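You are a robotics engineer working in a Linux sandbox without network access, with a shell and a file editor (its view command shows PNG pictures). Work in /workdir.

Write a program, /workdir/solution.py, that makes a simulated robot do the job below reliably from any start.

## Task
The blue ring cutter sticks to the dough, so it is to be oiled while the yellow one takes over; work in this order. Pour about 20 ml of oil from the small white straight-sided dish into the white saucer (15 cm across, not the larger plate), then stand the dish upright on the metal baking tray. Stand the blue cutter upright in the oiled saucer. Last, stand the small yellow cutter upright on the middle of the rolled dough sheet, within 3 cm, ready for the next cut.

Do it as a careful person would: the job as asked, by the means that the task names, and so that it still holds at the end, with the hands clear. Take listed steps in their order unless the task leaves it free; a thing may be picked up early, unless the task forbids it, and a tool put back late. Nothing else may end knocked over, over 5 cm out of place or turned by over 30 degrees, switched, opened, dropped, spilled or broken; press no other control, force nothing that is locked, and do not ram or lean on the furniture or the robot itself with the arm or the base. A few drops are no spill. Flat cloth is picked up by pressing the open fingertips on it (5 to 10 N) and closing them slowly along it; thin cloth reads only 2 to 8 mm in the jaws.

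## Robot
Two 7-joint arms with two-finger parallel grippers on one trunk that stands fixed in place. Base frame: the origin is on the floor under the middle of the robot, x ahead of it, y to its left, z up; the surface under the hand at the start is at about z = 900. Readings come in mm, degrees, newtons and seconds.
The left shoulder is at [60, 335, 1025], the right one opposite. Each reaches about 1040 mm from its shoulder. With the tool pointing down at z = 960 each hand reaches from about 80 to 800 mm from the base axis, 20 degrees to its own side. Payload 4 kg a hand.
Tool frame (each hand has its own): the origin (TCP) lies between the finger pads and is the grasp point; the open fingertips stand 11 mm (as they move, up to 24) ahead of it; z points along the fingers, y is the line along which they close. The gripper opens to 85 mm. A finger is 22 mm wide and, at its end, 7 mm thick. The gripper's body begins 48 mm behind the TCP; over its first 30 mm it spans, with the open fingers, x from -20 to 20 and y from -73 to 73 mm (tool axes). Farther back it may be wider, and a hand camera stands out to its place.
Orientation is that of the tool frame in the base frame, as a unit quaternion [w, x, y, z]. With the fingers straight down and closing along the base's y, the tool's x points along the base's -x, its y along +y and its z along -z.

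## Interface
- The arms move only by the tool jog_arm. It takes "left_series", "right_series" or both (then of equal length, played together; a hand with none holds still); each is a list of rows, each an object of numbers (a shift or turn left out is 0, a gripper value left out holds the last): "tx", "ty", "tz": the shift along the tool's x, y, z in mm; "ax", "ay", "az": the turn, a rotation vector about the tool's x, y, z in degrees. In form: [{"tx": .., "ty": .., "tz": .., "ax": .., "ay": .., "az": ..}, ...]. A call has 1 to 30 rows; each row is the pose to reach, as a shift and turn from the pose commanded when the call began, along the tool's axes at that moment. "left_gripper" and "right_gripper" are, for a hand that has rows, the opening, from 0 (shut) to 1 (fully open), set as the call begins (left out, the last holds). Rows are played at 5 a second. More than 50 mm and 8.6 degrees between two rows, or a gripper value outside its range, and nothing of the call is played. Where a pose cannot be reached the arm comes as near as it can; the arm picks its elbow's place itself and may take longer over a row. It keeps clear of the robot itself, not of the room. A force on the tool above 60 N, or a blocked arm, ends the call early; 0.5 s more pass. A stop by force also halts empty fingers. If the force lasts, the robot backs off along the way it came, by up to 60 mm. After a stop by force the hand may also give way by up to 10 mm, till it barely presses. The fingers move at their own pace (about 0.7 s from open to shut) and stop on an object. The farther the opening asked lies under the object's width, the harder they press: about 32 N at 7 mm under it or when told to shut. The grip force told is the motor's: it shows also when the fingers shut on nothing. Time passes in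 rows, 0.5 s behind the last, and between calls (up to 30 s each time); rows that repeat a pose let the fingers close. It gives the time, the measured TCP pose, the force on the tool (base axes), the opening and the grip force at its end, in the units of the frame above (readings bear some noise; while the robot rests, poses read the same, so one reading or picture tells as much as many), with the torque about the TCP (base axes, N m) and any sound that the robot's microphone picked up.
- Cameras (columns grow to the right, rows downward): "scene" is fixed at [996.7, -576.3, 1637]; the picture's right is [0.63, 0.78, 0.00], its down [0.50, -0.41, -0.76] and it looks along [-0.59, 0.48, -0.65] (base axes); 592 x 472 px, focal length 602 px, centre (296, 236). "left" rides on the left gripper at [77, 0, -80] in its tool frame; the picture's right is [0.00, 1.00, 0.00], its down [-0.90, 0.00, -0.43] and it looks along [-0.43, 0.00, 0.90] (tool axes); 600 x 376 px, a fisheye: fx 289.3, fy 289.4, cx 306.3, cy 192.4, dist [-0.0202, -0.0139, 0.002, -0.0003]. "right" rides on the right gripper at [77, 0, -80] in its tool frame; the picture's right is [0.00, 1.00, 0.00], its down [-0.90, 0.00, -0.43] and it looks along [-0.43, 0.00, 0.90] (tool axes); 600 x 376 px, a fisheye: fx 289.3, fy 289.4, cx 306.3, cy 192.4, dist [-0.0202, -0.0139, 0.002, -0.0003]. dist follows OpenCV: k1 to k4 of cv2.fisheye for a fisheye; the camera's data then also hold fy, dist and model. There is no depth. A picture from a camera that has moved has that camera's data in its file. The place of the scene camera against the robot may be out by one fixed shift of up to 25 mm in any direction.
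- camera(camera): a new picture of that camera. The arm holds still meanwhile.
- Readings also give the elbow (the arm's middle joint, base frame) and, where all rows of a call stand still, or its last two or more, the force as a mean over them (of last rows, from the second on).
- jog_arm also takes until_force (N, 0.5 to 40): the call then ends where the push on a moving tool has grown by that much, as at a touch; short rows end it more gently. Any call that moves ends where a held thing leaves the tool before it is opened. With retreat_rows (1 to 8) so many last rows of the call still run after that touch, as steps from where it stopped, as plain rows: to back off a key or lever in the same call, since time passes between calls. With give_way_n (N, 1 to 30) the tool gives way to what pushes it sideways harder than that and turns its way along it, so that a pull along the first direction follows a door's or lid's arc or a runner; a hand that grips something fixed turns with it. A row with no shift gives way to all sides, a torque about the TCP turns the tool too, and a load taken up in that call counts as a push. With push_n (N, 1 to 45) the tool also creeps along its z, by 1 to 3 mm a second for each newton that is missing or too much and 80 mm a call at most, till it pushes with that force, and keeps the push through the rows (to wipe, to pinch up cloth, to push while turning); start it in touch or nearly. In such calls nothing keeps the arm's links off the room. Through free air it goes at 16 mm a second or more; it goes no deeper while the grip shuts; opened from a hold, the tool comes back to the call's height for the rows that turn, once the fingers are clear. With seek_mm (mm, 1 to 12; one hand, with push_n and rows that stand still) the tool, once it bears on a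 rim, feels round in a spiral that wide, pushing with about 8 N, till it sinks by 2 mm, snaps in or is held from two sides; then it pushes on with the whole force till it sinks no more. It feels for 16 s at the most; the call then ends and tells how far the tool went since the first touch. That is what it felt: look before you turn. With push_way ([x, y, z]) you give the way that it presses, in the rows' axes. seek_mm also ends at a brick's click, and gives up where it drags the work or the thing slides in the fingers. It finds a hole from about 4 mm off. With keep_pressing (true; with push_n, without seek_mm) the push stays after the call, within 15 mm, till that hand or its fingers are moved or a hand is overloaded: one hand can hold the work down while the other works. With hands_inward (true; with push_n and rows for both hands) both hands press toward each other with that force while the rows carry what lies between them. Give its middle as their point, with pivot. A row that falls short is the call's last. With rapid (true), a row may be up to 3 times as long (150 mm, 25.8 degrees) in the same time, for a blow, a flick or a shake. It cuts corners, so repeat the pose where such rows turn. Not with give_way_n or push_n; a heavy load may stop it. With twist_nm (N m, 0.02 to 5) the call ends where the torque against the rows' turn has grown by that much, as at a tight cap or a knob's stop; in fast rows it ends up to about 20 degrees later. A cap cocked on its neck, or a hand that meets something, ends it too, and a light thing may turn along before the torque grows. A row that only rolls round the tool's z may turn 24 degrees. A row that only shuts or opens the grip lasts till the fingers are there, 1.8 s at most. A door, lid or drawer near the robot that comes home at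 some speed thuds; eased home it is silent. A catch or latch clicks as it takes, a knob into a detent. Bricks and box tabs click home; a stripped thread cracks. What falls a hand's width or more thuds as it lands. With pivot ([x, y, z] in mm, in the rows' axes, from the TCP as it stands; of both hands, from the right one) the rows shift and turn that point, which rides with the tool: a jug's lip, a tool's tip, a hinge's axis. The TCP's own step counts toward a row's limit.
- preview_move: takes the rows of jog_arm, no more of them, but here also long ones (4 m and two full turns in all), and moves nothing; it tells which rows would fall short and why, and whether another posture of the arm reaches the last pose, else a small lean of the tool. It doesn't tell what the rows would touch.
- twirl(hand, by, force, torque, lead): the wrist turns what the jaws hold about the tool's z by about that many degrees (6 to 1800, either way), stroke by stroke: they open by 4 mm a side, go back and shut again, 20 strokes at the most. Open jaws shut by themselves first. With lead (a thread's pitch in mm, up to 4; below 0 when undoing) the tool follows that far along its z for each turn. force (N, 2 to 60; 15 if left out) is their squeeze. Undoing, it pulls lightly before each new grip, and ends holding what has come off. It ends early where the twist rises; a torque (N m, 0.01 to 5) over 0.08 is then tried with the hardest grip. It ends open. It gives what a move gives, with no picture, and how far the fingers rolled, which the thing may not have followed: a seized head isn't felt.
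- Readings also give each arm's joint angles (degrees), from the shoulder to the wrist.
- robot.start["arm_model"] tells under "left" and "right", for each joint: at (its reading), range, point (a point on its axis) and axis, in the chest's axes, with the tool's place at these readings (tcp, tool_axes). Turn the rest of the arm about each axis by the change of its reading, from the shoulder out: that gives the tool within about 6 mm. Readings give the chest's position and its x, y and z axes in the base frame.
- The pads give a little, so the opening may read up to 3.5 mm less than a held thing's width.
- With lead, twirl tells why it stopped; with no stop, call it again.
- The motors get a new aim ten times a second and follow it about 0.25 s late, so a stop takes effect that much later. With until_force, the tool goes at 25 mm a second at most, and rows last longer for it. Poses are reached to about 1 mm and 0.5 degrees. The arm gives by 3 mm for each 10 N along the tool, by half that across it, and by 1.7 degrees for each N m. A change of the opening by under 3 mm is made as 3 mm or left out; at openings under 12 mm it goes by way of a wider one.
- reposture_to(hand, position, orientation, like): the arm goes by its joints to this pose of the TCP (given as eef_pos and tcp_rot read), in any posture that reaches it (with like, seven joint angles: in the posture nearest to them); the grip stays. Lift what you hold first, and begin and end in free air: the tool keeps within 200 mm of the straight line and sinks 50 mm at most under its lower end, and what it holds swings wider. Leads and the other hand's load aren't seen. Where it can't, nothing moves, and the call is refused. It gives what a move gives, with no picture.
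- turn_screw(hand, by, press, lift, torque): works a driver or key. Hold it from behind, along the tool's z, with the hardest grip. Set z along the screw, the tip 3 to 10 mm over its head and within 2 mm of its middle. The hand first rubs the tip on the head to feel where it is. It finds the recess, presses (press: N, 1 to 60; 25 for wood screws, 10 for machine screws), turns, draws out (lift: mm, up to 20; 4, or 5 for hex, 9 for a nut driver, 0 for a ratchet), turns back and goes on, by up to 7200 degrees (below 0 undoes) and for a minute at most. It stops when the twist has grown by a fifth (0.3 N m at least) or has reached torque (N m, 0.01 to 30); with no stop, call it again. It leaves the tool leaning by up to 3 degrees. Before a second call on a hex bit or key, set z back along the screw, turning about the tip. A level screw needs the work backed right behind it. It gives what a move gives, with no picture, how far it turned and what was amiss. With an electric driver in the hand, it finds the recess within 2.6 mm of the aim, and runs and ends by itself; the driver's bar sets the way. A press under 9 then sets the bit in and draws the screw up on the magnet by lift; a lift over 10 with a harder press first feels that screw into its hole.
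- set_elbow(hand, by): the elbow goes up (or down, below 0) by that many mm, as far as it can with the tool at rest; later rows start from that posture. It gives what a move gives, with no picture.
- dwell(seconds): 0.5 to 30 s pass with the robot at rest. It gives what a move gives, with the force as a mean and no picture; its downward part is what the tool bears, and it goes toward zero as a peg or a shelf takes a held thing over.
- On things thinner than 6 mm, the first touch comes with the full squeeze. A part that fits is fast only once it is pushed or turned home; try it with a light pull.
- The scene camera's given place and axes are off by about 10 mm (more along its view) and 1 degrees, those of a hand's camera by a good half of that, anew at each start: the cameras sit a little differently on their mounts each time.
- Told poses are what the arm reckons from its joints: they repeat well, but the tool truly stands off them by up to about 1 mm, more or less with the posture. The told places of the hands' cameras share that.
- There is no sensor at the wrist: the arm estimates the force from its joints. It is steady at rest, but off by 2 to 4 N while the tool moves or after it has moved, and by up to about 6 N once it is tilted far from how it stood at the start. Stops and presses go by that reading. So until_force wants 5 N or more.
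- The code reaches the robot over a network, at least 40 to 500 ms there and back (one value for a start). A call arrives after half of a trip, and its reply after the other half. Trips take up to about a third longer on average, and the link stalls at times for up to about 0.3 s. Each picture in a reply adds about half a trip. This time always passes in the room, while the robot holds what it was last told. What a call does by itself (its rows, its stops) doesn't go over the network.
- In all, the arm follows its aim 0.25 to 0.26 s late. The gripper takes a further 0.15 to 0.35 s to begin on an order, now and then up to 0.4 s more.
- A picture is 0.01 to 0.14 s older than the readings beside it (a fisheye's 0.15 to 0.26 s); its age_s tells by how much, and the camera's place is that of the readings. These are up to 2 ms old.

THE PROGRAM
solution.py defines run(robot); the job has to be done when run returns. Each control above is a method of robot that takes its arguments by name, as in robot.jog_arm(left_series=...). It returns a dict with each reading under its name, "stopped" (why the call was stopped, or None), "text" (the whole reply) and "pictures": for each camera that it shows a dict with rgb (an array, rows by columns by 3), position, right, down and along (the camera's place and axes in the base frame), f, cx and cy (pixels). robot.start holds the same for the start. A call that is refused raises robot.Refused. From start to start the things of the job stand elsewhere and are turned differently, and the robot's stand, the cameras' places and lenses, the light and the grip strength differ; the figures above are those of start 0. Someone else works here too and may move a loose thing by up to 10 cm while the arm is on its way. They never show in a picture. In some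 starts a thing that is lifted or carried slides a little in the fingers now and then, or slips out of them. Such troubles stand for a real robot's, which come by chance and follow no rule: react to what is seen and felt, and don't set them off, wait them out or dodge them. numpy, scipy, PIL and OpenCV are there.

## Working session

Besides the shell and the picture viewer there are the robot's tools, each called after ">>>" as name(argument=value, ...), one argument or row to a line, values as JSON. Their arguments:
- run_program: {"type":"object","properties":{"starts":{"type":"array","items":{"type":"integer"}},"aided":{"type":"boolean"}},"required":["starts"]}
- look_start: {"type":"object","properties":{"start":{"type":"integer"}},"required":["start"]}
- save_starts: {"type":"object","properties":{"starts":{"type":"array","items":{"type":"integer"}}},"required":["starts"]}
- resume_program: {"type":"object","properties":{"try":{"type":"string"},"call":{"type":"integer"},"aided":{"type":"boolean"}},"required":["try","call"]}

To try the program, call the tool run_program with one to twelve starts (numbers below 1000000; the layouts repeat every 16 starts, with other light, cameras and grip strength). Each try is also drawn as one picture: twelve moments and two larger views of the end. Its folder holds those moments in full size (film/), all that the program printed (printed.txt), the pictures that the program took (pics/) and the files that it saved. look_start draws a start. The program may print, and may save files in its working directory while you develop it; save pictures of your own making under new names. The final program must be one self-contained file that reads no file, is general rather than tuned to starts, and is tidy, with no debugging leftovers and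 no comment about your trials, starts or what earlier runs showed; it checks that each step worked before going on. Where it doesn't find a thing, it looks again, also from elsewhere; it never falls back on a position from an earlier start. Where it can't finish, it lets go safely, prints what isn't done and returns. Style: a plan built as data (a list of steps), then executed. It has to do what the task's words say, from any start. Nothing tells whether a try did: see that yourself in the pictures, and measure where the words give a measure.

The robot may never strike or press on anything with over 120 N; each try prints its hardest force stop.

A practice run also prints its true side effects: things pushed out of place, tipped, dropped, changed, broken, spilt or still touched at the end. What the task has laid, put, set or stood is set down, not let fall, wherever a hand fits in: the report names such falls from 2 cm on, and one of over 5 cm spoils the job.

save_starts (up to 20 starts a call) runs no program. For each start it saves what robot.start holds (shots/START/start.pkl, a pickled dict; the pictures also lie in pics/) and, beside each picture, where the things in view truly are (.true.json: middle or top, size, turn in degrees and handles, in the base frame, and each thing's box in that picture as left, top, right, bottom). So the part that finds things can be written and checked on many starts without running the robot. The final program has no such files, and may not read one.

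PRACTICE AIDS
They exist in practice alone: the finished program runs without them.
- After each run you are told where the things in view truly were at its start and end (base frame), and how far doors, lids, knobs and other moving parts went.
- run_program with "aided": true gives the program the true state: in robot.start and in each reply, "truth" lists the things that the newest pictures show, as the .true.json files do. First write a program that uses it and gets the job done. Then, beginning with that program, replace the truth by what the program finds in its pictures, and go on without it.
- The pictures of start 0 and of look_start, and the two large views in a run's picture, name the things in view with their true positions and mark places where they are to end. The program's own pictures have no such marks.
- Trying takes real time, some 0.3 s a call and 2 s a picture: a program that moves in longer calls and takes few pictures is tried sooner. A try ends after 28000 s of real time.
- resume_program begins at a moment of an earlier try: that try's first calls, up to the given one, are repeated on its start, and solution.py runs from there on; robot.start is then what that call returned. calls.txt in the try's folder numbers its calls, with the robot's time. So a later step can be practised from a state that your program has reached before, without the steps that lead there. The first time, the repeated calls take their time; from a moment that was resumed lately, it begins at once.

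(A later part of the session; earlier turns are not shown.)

```bash
cd /workdir && cat src/b_vision.py
```

```text
# -------------------------------------------------------------------------------- vision

RING_POINTS = 96


class View:
    """A picture with its camera. Pixels hidden by the hand or its load read as NaN."""

    def __init__(self, picture):
        self.rgb = np.array(picture["rgb"], np.float32)
        axes = np.array([picture["right"], picture["down"], picture["along"]], float).T
        self.told = self.pose = Pose(picture["position"], Rotation.from_matrix(axes).as_matrix())
        self.focal = np.array([picture["f"], picture.get("fy", picture["f"])], float)
        self.centre = np.array([picture["cx"], picture["cy"]], float)
        self.fisheye = picture["dist"] if picture.get("model") == "fisheye" else None
        if self.fisheye is not None:
            rows, columns = np.indices(self.rgb.shape[:2])
            off_axis = np.hypot(columns - self.centre[0], rows - self.centre[1]) / self.focal[0]
            self.rgb[off_axis > 1.03] = np.nan

    def remounted(self, mount):
        """The same picture with the camera shifted and turned on its mount."""
        view = copy.copy(self)
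        view.pose = self.told @ Pose(mount[:3], turn(*mount[3:]))
        return view

    def project(self, points):
        q = self.pose.local(points)
        if self.fisheye is None:
            return q[..., :2] / np.maximum(q[..., 2:], 1.0) * self.focal + self.centre
        angle = np.minimum(np.arctan2(np.hypot(q[..., :1], q[..., 1:2]), q[..., 2:]), 1.6)
        bent = angle * np.polyval([*self.fisheye[::-1], 1.0], angle * angle)
        return unit(q[..., :2]) * bent * self.focal + self.centre

    def hiding(self, *bodies):
        """The same picture without what these convex bodies cover."""
        cover = np.zeros(self.rgb.shape[:2], np.uint8)
        for points in bodies:
            pixels = self.project(np.reshape(points, (-1, 3))).round().astype(np.int32)
            cv2.fillConvexPoly(cover, cv2.convexHull(pixels), 1)
        view = copy.copy(self)
        view.rgb = self.rgb.copy()
        view.rgb[cv2.dilate(cover, np.ones((5, 5), np.uint8)) > 0] = np.nan
        return view

    def tint(self, colour):
        """How strongly each pixel shows a colour."""
        r, g, b = np.moveaxis(self.rgb, 2, 0)
        if colour == "blue":
            return np.maximum(np.minimum(g, b) - r, 0)
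        if colour == "yellow":
            return np.maximum(np.minimum(r, g) - b, 0)
        return np.minimum(np.minimum(r, g), b)

    def sample(self, image, points):
        """The image's values where a grid of points shows."""
        pixels = np.clip(self.project(points), -9, 9999).astype(np.float32)
        return cv2.remap(image, pixels[..., 0], pixels[..., 1], cv2.INTER_LINEAR,
                         borderMode=cv2.BORDER_CONSTANT, borderValue=(np.nan,) * 4)


def level_grid(middle, half, z, step):
    """Points on a level square, rows along x and columns along y."""
    ticks = np.arange(-(half // step), half // step + 1) * step
    x, y = np.meshgrid(middle[0] + ticks, middle[1] + ticks, indexing="ij")
    return np.dstack([x, y, np.full_like(x, z, float)])


def slopes(view, image, grid):
    """Toward where the image grows on a grid, as vectors of nearly unit length at edges."""
    plan = cv2.GaussianBlur(view.sample(image, grid), (5, 5), 0.9)
    slope = np.nan_to_num(np.dstack(np.gradient(plan)))
    return slope / (np.linalg.norm(slope, axis=2, keepdims=True) + 4.0)


def pattern_match(field, points, weights, step):
    """For each cell of a field, the weighted mean of the field at points laid round that cell."""
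    cells = np.round(points[:, :2] / step).astype(int)
    size = np.abs(cells).max()
    kernel = np.zeros((2 * size + 1, 2 * size + 1, field.shape[2]), np.float32)
    np.add.at(kernel, tuple((cells + size).T), weights / len(points))
    return sum(cv2.filter2D(field[..., k], -1, kernel[..., k], borderType=cv2.BORDER_CONSTANT)
               for k in range(field.shape[2]))


def trace(view, image, rings, pose, window, falling):
    """Look for edges, up to window mm off, round some rings or round what shows through them.

    falling is 1 for the first, where the image falls outward, and -1 for the second. Gives
    the rings' points, the edges' pixels, the normals and the edges' strengths (0 for none).
    """
    points = circles(rings, RING_POINTS)
    pixels = view.project(pose.place(points))
    tangents = np.roll(pixels, -1, 1) - np.roll(pixels, 1, 1)
    normals = unit(tangents[..., ::-1] * [1, -1])
    outward = ((pixels - pixels.mean(1, keepdims=True)) * normals).sum((1, 2), keepdims=True)
    points, pixels = points.reshape(-1, 3), pixels.reshape(-1, 2)
    normals = (normals * np.sign(outward)).reshape(-1, 2)
    beyond = pixels @ normals.T - (pixels * normals).sum(1)     # of each point, past each tangent
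    bounding = beyond.max(0 if falling == 1 else 1) < 0.05
    points, pixels, normals = points[bounding], pixels[bounding], normals[bounding] * falling

    reach = max(2.5, window * pixels_per_mm(view, pose))
    offsets = np.arange(-reach, reach + 0.01, 0.25)
    across = pixels[:, None] + offsets[:, None] * normals[:, None]
    values = map_coordinates(image, [across[..., 1], across[..., 0]], order=1, cval=np.nan)
    seen = np.isfinite(values).all(1)
    fall = -4 * gaussian_filter1d(values[seen], 3, axis=1, order=1, mode="nearest")
    best = (fall * (1 - 0.5 * (offsets / reach) ** 2)).argmax(1)
    strength = fall[np.arange(len(best)), best] * (best > 1) * (best < len(offsets) - 2)
    edges = pixels[seen] + offsets[best, None] * normals[seen]
    return points[seen], edges, normals[seen], np.maximum(strength, 0)


def pixels_per_mm(view, pose):
    return view.focal[0] / np.linalg.norm(pose.place([0, 0, 25]) - view.pose.p)


@dataclass
class Fit:
    pose: Pose
    support: float          # share of the visible outline that has an edge on it
    seen: float = 1.0       # share of the outline that is visible
    mount: np.ndarray = None


def fit(views, thing, guess, spread, windows=(5, 3, 2), mount_spread=(0,) * 6):
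    """Move a thing, and the camera on its mount, till the thing's outline lies on edges.

    spread tells how far the guess may be off: along its x, y and z, and about its x and y.
    """
    scale = np.array([*spread, *mount_spread], float)
    free = np.flatnonzero(scale)
    images = [view.tint(thing.colour) for view in views]
    middle = Pose([0, 0, 0.6 * thing.height])

    def state(x):
        pose = guess @ middle @ Pose(x[:3], turn(*x[3:5])) @ middle.inverse()
        return pose, [view.remounted(x[5:]) for view in views] if scale[5:].any() else views

    def misses(x, traces):
        pose, cameras = state(x)
        return np.concatenate([((cameras[k].project(pose.place(points)) - edges) * normals).sum(1)
                               for k, points, edges, normals, _ in traces])

    x = np.zeros(11)
    for window in windows:
        pose, cameras = state(x)
        traces = [(k, *trace(cameras[k], images[k], rings, pose, window, falling))
                  for k in range(len(views)) for rings, falling in thing.edges]
        strength = np.concatenate([t[4] for t in traces])
        slack = 0.4 + pixels_per_mm(cameras[0], pose) * max(thing.roughness, window / 5)
        for _ in range(4):
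            miss = misses(x, traces)
            weight = np.clip(strength / 12, 0, 1) ** 2 / (1 + (miss / slack) ** 2) ** 2 / slack ** 2
            rates = np.array([misses(x + 1e-4 * scale * (np.arange(11) == k), traces) - miss
                              for k in free]) / 1e-4
            x[free] -= scale[free] * np.linalg.solve((rates * weight) @ rates.T + np.eye(len(free)),
                                                     (rates * weight) @ miss + x[free] / scale[free])
    hits = (np.abs(misses(x, traces)) < 1.3 * slack) & (strength > 4)
    whole = RING_POINTS * len(thing.edges) * len(views)
    return Fit(state(x)[0], hits.sum() / max(len(hits), 0.4 * whole), len(hits) / whole, x[5:])


def fit_held(view, thing, hand, grip):
    """The best fit of a held thing that may have slid or turned between the fingers."""
    held = hand @ grip.inverse()

    def fit_from(guess):
        return fit([view], thing, guess, (5, 3, 5, 3, 6), (3.5, 2.5, 2, 2))

    def merit(found):
        slide = (found.pose.place(thing.middle) - held.place(thing.middle)) @ hand.R
        return (found.support - np.abs(slide) @ (0.008, 0, 0.004) - 0.05 * max(0, abs(slide[1]) - 3)
                - 0.004 * found.pose.gap_to(held)[1])

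    fits = [fit_from(held)]
    if merit(fits[0]) < 0.93:
        for x, z, angle in itertools.product((-5, 0, 5), range(-24, 19, 6), (-9, 0, 9)):
            fits.append(fit_from(hand @ Pose([x, 0, z], turn(y=angle)) @ grip.inverse()))
    return fit_from(max(fits, key=merit).pose)


def coloured(rgb, colour):
    """Which pixels have the hue of a cutter."""
    hue, saturation, value = np.moveaxis(cv2.cvtColor(np.nan_to_num(rgb), cv2.COLOR_RGB2HSV), 2, 0)
    low, high = {"blue": (175, 215), "yellow": (28, 60)}[colour]
    return (hue > low) & (hue < high) & (saturation > 0.22) & (saturation * value > 18)


def has_colour(view, thing, pose):
    """Whether a cutter's wall shows the cutter's hue nearly all round."""
    if thing.colour == "white":
        return True
    wall = [(r - inset, z) for r, z in thing.outline[:2] for inset in (0.5, 1.5, 3)]
    rgb = view.sample(view.rgb, pose.place(circles(wall, 36)))
    seen = np.isfinite(rgb).all((0, 2))
    return seen.sum() > 10 and coloured(rgb, thing.colour).any(0)[seen].mean() > 0.75


def likely_spots(view, thing, near, reach, z):
    """Places within reach at which edges run as they would round a thing at height z."""
    step = 2.0
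    image = view.tint(thing.colour)
    spots = []
    for rings, falling in thing.edges:
        match = 0
        for radius, height in (rings[0], rings[-1]):
            grid = level_grid(near, reach + thing.radius, z + height, step)
            ring = circles([(radius, 0)], 180)[0]
            inward = -falling * unit(ring)[:, :2]
            match += pattern_match(slopes(view, image, grid), ring, inward, step)
        inside = np.linalg.norm(grid[..., :2] - near[:2], axis=2) < reach
        peaks = inside & (match == maximum_filter(match, 9))
        spots += list(grid[peaks][np.argsort(-match[peaks])[:5 if falling == 1 else 3]])
    return [np.array([x, y, z]) for x, y, _ in spots]


def ranked_fits(view, thing, guesses, spread):
    """The fits from some guesses that have the thing's colour, the best first."""
    fits = [fit([view], thing, guess, spread, (thing.radius / 8, 4, 2.5, 2)) for guess in guesses]
    return sorted((f for f in fits if has_colour(view, thing, f.pose)),
                  key=lambda f: -f.support * (1 + f.seen))


def find_upright(view, thing, near, reach, z, spread):
    """A thing that stands at height z within reach of a place, or None."""
    fits = ranked_fits(view, thing, map(Pose, likely_spots(view, thing, near, reach, z)), spread)
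    needed = 0.6 if thing.colour == "white" and view.fisheye is None else 0.75
    return next((f for f in fits if f.support > needed), None)


def find_tilted(view, thing, near, reach, z):
    """A thing that rests with one side on something higher than z, or None."""
    random = np.random.default_rng(0)
    middle = Pose(thing.middle)

    def shaken(pose):
        shake = Pose(random.normal(0, 4, 3), turn(*random.normal(0, 6, 2)))
        return pose @ middle @ shake @ middle.inverse()

    guesses = [aimed(spot + thing.middle, yaw, 16) @ middle.inverse()
               for spot in likely_spots(view, thing, near, reach, z + 10) for yaw in range(0, 360, 60)]
    for _ in range(3):
        fits = ranked_fits(view, thing, guesses, (12, 12, 6, 10, 10))[:3]
        guesses = [f.pose for f in fits] + [shaken(f.pose) for f in fits * 14]
    return next((f for f in fits if f.support > 0.8 and f.pose.tilt < 40), None)


def fluting(view, thing, pose):
    """How ribbed the upper side of a lying cutter is on its top half."""
    angles = np.radians(np.arange(135, 225, 1.5))
    heights = np.linspace(0.62, 0.88, 12) * thing.height
    wall = np.array([[(np.cos(a), np.sin(a), z) for a in angles] for z in heights])
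    shade = view.sample(view.rgb, pose.place(wall * [thing.radius - 3, thing.radius - 3, 1])).mean((0, 2))
    return np.median(np.abs(np.nan_to_num(gaussian_filter1d(shade, 1.5, order=2))))


def find_lying(view, thing, near, reach, z):
    """A cutter on its side, by the shape of its patch of colour; its top half is fluted. Or None."""
    patch = coloured(view.rgb, thing.colour).astype(np.float32)
    grid = level_grid(near, reach, z + thing.radius, 2.0)
    plan = np.nan_to_num(view.sample(patch, grid))
    match = cv2.GaussianBlur(plan, (0, 0), 6) - cv2.GaussianBlur(plan, (0, 0), 16)
    spot = grid[np.unravel_index(match.argmax(), match.shape)]

    top, shoulder, foot = thing.outline
    halves = circles([top, (top[0], shoulder[1]), shoulder, foot], 32).reshape(2, -1, 3)
    zoom, half = 3, int(1.8 * thing.radius * pixels_per_mm(view, Pose(spot)))
    corner = view.project(spot).round() - half
    tint = np.nan_to_num(view.tint(thing.colour)) * cv2.dilate(patch, np.ones((3, 3)))
    tint = cv2.warpAffine(tint, np.c_[np.eye(2), -corner] * zoom, (2 * half * zoom,) * 2)
    shown = tint > max(0.45 * np.percentile(tint, 90), 10)

    def pose_at(x, y, lift, heading, dip):
        return thing.lying(spot + [x, y, lift - thing.radius], heading, 97 + dip)

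    def mismatch(numbers):
        shape = np.zeros(shown.shape, np.uint8)
        for points in halves:
            pixels = (view.project(pose_at(*numbers).place(points)) - corner) * zoom
            cv2.fillConvexPoly(shape, cv2.convexHull(pixels.round().astype(np.int32)), 1)
        return (1 + (shape != shown).sum()) / (1 + shown.sum()) + numbers ** 2 @ (0, 0, 5e-4, 0, 5e-5)

    def best_from(*headings):
        steps = np.r_[np.zeros((1, 5)), np.diag([4, 4, 3, 20, 8])]
        best = min((minimize(mismatch, steps[0], method="Nelder-Mead",
                             options={"initial_simplex": steps + [0, 0, 0, heading, 0], "maxfev": 200})
                    for heading in headings), key=lambda result: result.fun)
        return Fit(pose_at(*best.x), 1 - best.fun)

    first = best_from(*range(0, 360, 45))
    either = first, best_from(first.pose.yaw + 170, first.pose.yaw + 190)
    found = max(either, key=lambda f: fluting(view, thing, f.pose))
    DEBUG.append([(round(f.support,2),round(float(fluting(view, thing, f.pose)),2)) for f in either])
    return found if found.support > 0.8 else None
DEBUG=[]


def find_tray(view, near, reach):
    """The tray, x along its length: a rectangle of edges round a plain grey floor. Or None."""
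    step = 5.0
    grid = level_grid(near, reach + 240, TABLE + TRAY_RIM, step)
    white = cv2.GaussianBlur(view.tint("white"), (3, 3), 0)
    slope = slopes(view, 60 * np.log(white + 25), grid)
    rgb = view.sample(view.rgb, grid)
    grey = (rgb.min(2) > 50) & (rgb.min(2) > 0.65 * rgb.max(2))
    plain = np.where(grey, 1 - 2 * np.linalg.norm(slope, axis=2), -1) * np.isfinite(rgb[..., 0])

    rim, inward = [], []
    for axis, side in itertools.product((0, 1), (-1, 1)):
        normal, along = np.eye(3)[axis] * side, np.eye(3)[1 - axis]
        run = np.arange(20 - TRAY_HALF[1 - axis], TRAY_HALF[1 - axis] - 20, 2.0)
        rim += [normal * TRAY_HALF[axis] + along * s for s in run]
        inward += [-normal] * len(run)
    floor = level_grid((0, 0), TRAY_HALF[0], 0, step).reshape(-1, 3)
    floor = floor[(np.abs(floor[:, :2]) < TRAY_HALF - 30).all(1)]

    distance = np.linalg.norm(grid[..., :2] - near[:2], axis=2)
    penalty = np.where(distance < reach, 0.03 * distance / reach, 9.0)
    options = []
    for yaw in range(0, 180, 3):
        R = turn(z=yaw)
        match = (0.6 * pattern_match(slope, rim @ R.T, (inward @ R.T)[:, :2], step)
                 + 0.4 * pattern_match(plain[..., None].astype(np.float32), floor @ R.T, 1, step))
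        cell = np.unravel_index((match - penalty).argmax(), match.shape)
        options.append((float(match[cell]), Pose([*grid[cell][:2], TABLE], R)))
    match, pose = max(options, key=lambda option: option[0])
    seen = np.mean([np.isfinite(view.sample(white, pose.place(part + TRAY_RIM * UP)[None])).mean()
                    for part in (rim, floor)])
    return Fit(pose, match / seen, seen) if seen > 0.25 and match > 0.4 * seen else None


def find_dough(view, near, reach):
    """The middle of the pale sheet on the red mat, without the rounds cut from it. Or None."""
    step = 2.0
    grid = level_grid(near, reach + 200, TABLE + DOUGH.top, step)
    rgb = view.sample(view.rgb, grid)
    r, g, b = np.moveaxis(np.nan_to_num(rgb), 2, 0)
    red = (r > 70) & (g < 0.72 * r) & (b < 0.8 * r)
    pale = (g > 90) & (g > 0.85 * r) & (b > 0.62 * g) & (r > 0.7 * g)

    def disc(size):
        return cv2.getStructuringElement(cv2.MORPH_ELLIPSE, (size, size))

    mask = cv2.morphologyEx(pale.astype(np.uint8), cv2.MORPH_OPEN, disc(5))
    mask = cv2.morphologyEx(mask, cv2.MORPH_CLOSE, disc(7))
    outlines = cv2.findContours(mask, cv2.RETR_EXTERNAL, cv2.CHAIN_APPROX_SIMPLE)[0]
    for outline in sorted(outlines, key=cv2.contourArea, reverse=True):
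        sheet = cv2.fillConvexPoly(np.zeros_like(mask), cv2.convexHull(outline), 1)
        border = cv2.dilate(sheet, disc(13)) > cv2.dilate(sheet, disc(5))
        uncut = cv2.morphologyEx(sheet * ~red, cv2.MORPH_OPEN, disc(35)) > 0
        if uncut.sum() * step ** 2 < 20000 or sheet.sum() * step ** 2 > 100000:
            continue
        middle = grid[uncut].mean(0)
        if red[border].mean() > 0.3 and apart(middle, near) < reach:
            return Fit(Pose([*middle[:2], TABLE]), float(red[border].mean()))
    return None


# ----------------------------------------------------------------------------------- oil

OIL_SCALE = 1.15                    # the dish holds more than a plain cylinder of its bore
OIL_BULGE = 1.5                     # how high oil stands over the lip before it runs
SAUCER_SLOPE = (30.0, 74.8), (7.5, 18.5)                # radii of the saucer's bowl, its heights
POOL_VOLUME = (38.0, 41.0, 44.0, 47.0, 55.0), (9.0, 14.0, 20.0, 26.0, 46.0)   # radii, volumes


def oil_volume(level, tilt):
    """The oil in the tilted dish whose surface lies that high over the middle of its foot."""
    z = np.linspace(DISH_FLOOR, DISH.height, 300)
    sin, cos = np.sin(np.radians(max(tilt, 0.1))), np.cos(np.radians(tilt))
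    chord = np.clip((level - z * cos) / sin / DISH_BORE, -1, 1)
    areas = DISH_BORE ** 2 * (np.arccos(-chord) + chord * np.sqrt(1 - chord ** 2))
    return OIL_SCALE * areas.mean() * (z[-1] - z[0]) / 1000


def oil_kept(tilt):
    """The most oil that stays in the dish at this tilt."""
    a = np.radians(tilt)
    return oil_volume(DISH.height * np.cos(a) - DISH_MOUTH[0] * np.sin(a) + OIL_BULGE, tilt)


def gauge_oil(view, dish):
    """The oil in the held dish, from the height at which its floor turns yellow. Or None."""
    floor = level_grid((0, 0), DISH_BORE, DISH_FLOOR, 0.5).reshape(-1, 3)
    floor = floor[np.hypot(floor[:, 0], floor[:, 1]) < DISH_BORE - 2]
    eye = dish.local(view.pose.p)
    at_mouth = floor + (eye - floor) * (DISH.height - DISH_FLOOR) / (eye[2] - DISH_FLOOR)
    points = dish.place(floor[np.hypot(at_mouth[:, 0], at_mouth[:, 1]) < DISH_BORE])
    r, g, b = view.sample(view.rgb, points[None])[0].T + 3
    yellow, heights = np.log((r + g) / 2 / b), points[:, 2] - dish.p[2]
    yellow, heights = yellow[np.isfinite(yellow)], heights[np.isfinite(yellow)]
    bands = np.round(heights / 0.3).astype(int)
    levels = np.array([k for k in np.unique(bands) if (bands == k).sum() >= 8])
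    profile = np.array([np.median(yellow[bands == k]) for k in levels])
    if len(profile) < 20:
        return None
    limit = np.percentile(profile, 5) + 0.14
    dry = np.flatnonzero((profile < limit) & (levels > levels[profile.argmax()]))
    if not len(dry) or profile.max() < limit + 0.1:
        return None
    k = dry[0]
    return oil_volume(0.3 * np.interp(limit, profile[[k, k - 1]], levels[[k, k - 1]]), dish.tilt)


def gauge_pool(view, saucer):
    """The oil in the saucer, from the radius of its pool. None unless that is a clean circle."""
    radii = np.arange(30, 60, 0.25)
    rings = circles([(r, np.interp(r, *SAUCER_SLOPE)) for r in radii], 72)
    white = np.log(view.sample(view.tint("white"), rings + [*saucer[:2], TABLE]) + 10)
    rise = np.nan_to_num(gaussian_filter1d(white, 2, axis=0, order=1)) * (radii > 36.5)[:, None]
    clear = rise.max(0) > 0.03
    edge = radii[rise.argmax(0)][clear]
    if len(edge) < 25:
        return None
    terms = np.c_[np.ones(len(edge)), unit(rings[0, clear, :2])]
    circle = np.array([np.median(edge), 0, 0])
    for slack in (3, 2, 1, 0.5, 0.5):
        weighted = terms.T / (1 + ((edge - terms @ circle) / slack) ** 2) ** 2
        circle = np.linalg.solve(weighted @ terms + np.diag([0, 0.3, 0.3]), weighted @ edge)
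    if circle[0] < POOL_VOLUME[0][0] or (np.abs(edge - terms @ circle) < 0.6).mean() < 0.75:
        return None
    return float(np.interp(circle[0], *POOL_VOLUME))
```

```bash
cd /workdir && cat src/c_arm.py
```

```text
# ---------------------------------------------------------------------------------- arms

CLEAR = TABLE + 100.0               # an empty hand at this height passes over everything
POLE = np.array([-50.0, 0.0])       # the post between the shoulders
CAMERA = np.array([77.0, 0.0, 80.0])
SIGHT = turn(y=17.5) @ -UP          # from the camera, past the fingertips
FREE, LOADED, GENTLE = (40, 8), (18, 5), (6, 2)     # paces, in mm and degrees a row


def gripper_bodies(opening):
    """Convex pieces that cover the gripper, in the hand's frame."""
    half, tip = opening / 2, -24 + 13 * (opening / 85) ** 2
    finger = [(9, half - 1, half + 9, tip - 1), (12, half - 1, half + 13, tip + 13),
              (12, half - 1, half + 17, tip + 45)]
    knuckle = [(13, half - 1, half + 29, tip + 44), (13, 0.6 * half, 60 + 0.3 * half, 62)]
    return [[(x, side * y, z) for depth, inner, outer, z in piece
             for x in (-depth, depth) for y in (inner, outer)]
            for piece in (finger, knuckle) for side in (-1, 1)]


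@functools.lru_cache
def hand_points(*openings):
    """Corners of the gripper at some openings, of its base and of its camera."""
    base = circles([(40, 85), (50, 150)], 8).reshape(-1, 3)
    camera = [(100, y, z) for y in (-25, 25) for z in (60, 100)]
    return np.vstack([*itertools.chain(*map(gripper_bodies, openings)), base, camera])


class Arm:
    """One arm, with its camera and what it holds."""

    UPPER, FORE, HAND = 421.0, 314.0, 309.5

    def __init__(self, robot, side):
        self.robot, self.side = robot, side
        self.mirror = 1 if side == "right" else -1
        self.shoulder = np.array([60.0, -332.0 * self.mirror, 1025.0])
        self.mount = None           # the camera's error on its mount, once measured
        self.load = None            # the thing held
        self.grip = Pose()          # the hand in the frame of the thing held
        self.read(robot.start)

    def read(self, reply):
        w, x, y, z = reply[f"{self.side}_tcp_rot"]
        self.hand = Pose(reply[f"{self.side}_eef_pos"], Rotation.from_quat([x, y, z, w]).as_matrix() @ FLIP)
        self.opening = reply[f"{self.side}_opening"]
        self.joints = np.array(reply[f"{self.side}_joint angles"], float)

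    @property
    def pose(self):
        """The pose of the load, or of the hand when it is empty."""
        return self.hand @ self.grip.inverse()

    def bearing(self, p):
        return float(np.degrees(np.arctan2(p[1] - self.shoulder[1], p[0] - self.shoulder[0])))

    def posture(self, hand):
        """Rough joint angles that reach a pose with the elbow up, or None."""
        wrist = hand.place(self.HAND * UP)
        span = np.linalg.norm(wrist - self.shoulder)
        bend = (span ** 2 - self.UPPER ** 2 - self.FORE ** 2) / (2 * self.UPPER * self.FORE)
        if abs(bend) >= 1:
            return None
        along = (wrist - self.shoulder) / span
        rise = np.arccos((span ** 2 + self.UPPER ** 2 - self.FORE ** 2) / (2 * span * self.UPPER))
        upper = along * np.cos(rise) + unit(UP - along * along[2]) * np.sin(rise)
        fore = unit(along * span - upper * self.UPPER) @ hand.R
        angles = np.degrees([np.arccos(along[2]) - rise, 0, np.arccos(bend), 0, np.arccos(-fore[2]),
                             self.mirror * np.arctan2(-fore[1], fore[0])])
        return np.r_[self.mirror * self.bearing(wrist), angles]

    def ease(self, hand):
        """By how many degrees the joints stay clear of their ends and the wrist of the robot."""
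        q = self.posture(hand)
        if q is None:
            return -90.0
        wrist = hand.place(self.HAND * UP)
        room = min(apart(wrist, column) for column in (POLE, self.shoulder * [1, -1, 1]))
        return min(q[1] + 20, q[3] - 15, 135 - q[3], q[5] - 10, 117 - q[5], 175 - abs(q[6]),
                   (room - 180) / 3)

    def series(self, poses):
        """The rows that take the load, or the empty hand, through some poses."""
        steps = [self.hand.inverse() @ pose @ self.grip for pose in poses]
        rows = [np.r_[FLIP @ step.p, FLIP @ turn_vector(step.R)].tolist() for step in steps]
        return {f"{self.side}_series": [dict(zip(("tx", "ty", "tz", "ax", "ay", "az"), row)) for row in rows]}

    def reaches(self, poses):
        return "fall short" not in self.robot.preview_move(**self.series(poses))["text"]

    def holds(self):
        return self.load is not None and self.opening > HOLDS[self.load].width / 2

    def follow(self, poses, opening=None, guard=None):
        """Go through some poses. True if the guard, a force, ended the move at a touch."""
        order = self.series([*poses, poses[-1], poses[-1]])
        if opening is not None:
            order[f"{self.side}_gripper"] = opening / 85
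        if guard is not None:
            order["until_force"] = guard
        reply = self.robot.jog_arm(**order)
        self.read(reply)
        stopped = reply["stopped"] or ""
        if self.load and ("left the tool" in stopped or not self.holds()):
            raise Trouble(f"the {self.load.name} slipped in the fingers")
        if guard is not None and "as much as was asked" in stopped:
            return True
        if stopped:
            raise Trouble(f"the {self.side} arm {stopped}")
        distance, angle = self.pose.gap_to(poses[-1])
        if distance > 6 or angle > 3:
            raise OutOfReach(f"the {self.side} arm fell short of a pose")
        return False

    def way(self, goal):
        """The poses, by share, of a straight way to a goal on which the wrist never winds up.

        An upright load stays so. Otherwise it is the hand that leans evenly on the way.
        """
        grip = self.grip if max(self.pose.tilt, goal.tilt) > 20 else Pose()
        start, end = self.pose @ grip, goal @ grip
        wound = self.mirror * self.joints[6]
        twists = np.array([wound + wrap(start.yaw - self.bearing(start.p) - wound),
                           wrap(end.yaw - self.bearing(end.p))])
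        leans = np.array([turn_vector(turn(z=-self.bearing(pose.p)) @ pose.R @ turn(z=-twist))
                          for pose, twist in zip((start, end), twists)])

        def between(share):
            mix = np.array([1 - share, share])
            p = mix @ [start.p, end.p]
            R = turn(z=self.bearing(p)) @ turn(*mix @ leans) @ turn(z=mix @ twists)
            return Pose(p, R) @ grip.inverse()

        return between

    def move(self, goal, pace, opening=None, guard=None):
        """Go straight to a pose, starting and ending softly. True if the guard ended it."""
        between = self.way(goal)
        shares = np.linspace(0, 1, 21)
        gaps = np.array([between(a).gap_to(between(b)) for a, b in zip(shares, shares[1:])])
        count = max(1, int(np.ceil((gaps * 20 / pace).max())))
        legs = int(np.ceil(count / 25))
        speeds = np.r_[0.25, 0.75, np.ones(int(np.ceil(count / legs)) - 1), 0.6, 0.2]
        for leg in range(legs):
            poses = [between((leg + share) / legs) for share in np.cumsum(speeds) / speeds.sum()]
            if self.follow(poses, opening, guard):
                return True
        return False

    def set_fingers(self, opening):
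        self.follow([self.pose] * 5, opening)

    def let_go(self):
        """Open the fingers and rise clear of what they held."""
        opening = HOLDS[self.load].opening
        self.load, self.grip = None, Pose()
        self.set_fingers(opening)
        self.move(self.hand.at_height(CLEAR + 5), LOADED)

    def travel(self, goal, opening=85):
        """Take the empty hand to a pose over the things, rising first if it is among them."""
        if self.hand.p[2] < CLEAR - 15:
            self.move(self.hand.at_height(CLEAR), LOADED)
        with contextlib.suppress(OutOfReach):
            self.move(goal, FREE, opening)
            if abs(self.joints[2]) < 80 and abs(self.joints[0] - self.posture(goal)[0]) < 80:
                return
        self.untwist(goal)
        self.move(goal, FREE, opening)

    def untwist(self, goal):
        """Draw the hand in and up, then go by the joints to an elbow-up posture facing a pose."""
        def drawn_in(pose):
            spot = self.shoulder + turn(z=self.bearing(pose.p)) @ [430, 0, 0]
            return aimed([*spot[:2], CLEAR + 130], pose.yaw)

        with contextlib.suppress(OutOfReach):
            self.move(drawn_in(self.hand), FREE)
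        if self.hand.p[2] < CLEAR + 40:
            raise Trouble(f"the {self.side} arm has no room to change its posture")
        station = drawn_in(goal)
        x, y, z, w = Rotation.from_matrix(station.R @ FLIP).as_quat().tolist()
        self.read(self.robot.reposture_to(hand=self.side, position=station.p.tolist(),
                                          orientation=[w, x, y, z], like=self.posture(station).tolist()))

    def park(self):
        spot = np.array([400.0, -600.0 * self.mirror, TABLE + 290])
        if not self.load and np.linalg.norm(self.hand.p - spot) > 10:
            self.travel(aimed(spot, self.bearing(spot) + 90 * self.mirror))

    def look(self):
        """A picture from the hand's camera, without the gripper."""
        view = View(self.robot.camera(camera=self.side)["pictures"][self.side])
        if self.mount is not None:
            view = view.remounted(self.mount)
        return view.hiding(*map(self.hand.place, gripper_bodies(self.opening)))

    def past_load(self, view):
        return view.hiding(self.pose.place(circles(self.load.outline, 24)))

    def viewpoints(self, target, distance):
        """Comfortable poses from which the camera has a place in the middle of its picture."""
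        poses = []
        for yaw, lean, roll in itertools.product(range(-140, 141, 20), (-10, 5, 20, 35, 50), (-20, 0, 20)):
            R = aimed(target, self.bearing(target) + yaw, lean, roll).R
            hand = Pose(target - R @ (CAMERA + distance * SIGHT), R)
            if hand.p[2] >= CLEAR - 4 and self.ease(hand) > 12:
                poses.append(hand)
        return poses

    def face(self, target, distance):
        """Bring the camera over a place, as squarely as is comfortable, and take a picture."""
        def cost(hand):
            slant = np.degrees(np.arccos(-(hand.R @ SIGHT)[2]))
            return slant + 0.08 * self.hand.gap_to(hand)[1] - min(self.ease(hand), 25)

        poses = self.viewpoints(target, distance)
        if not poses:
            raise Trouble(f"the {self.side} camera cannot get a view")
        self.travel(min(poses, key=cost))
        return self.look()
```

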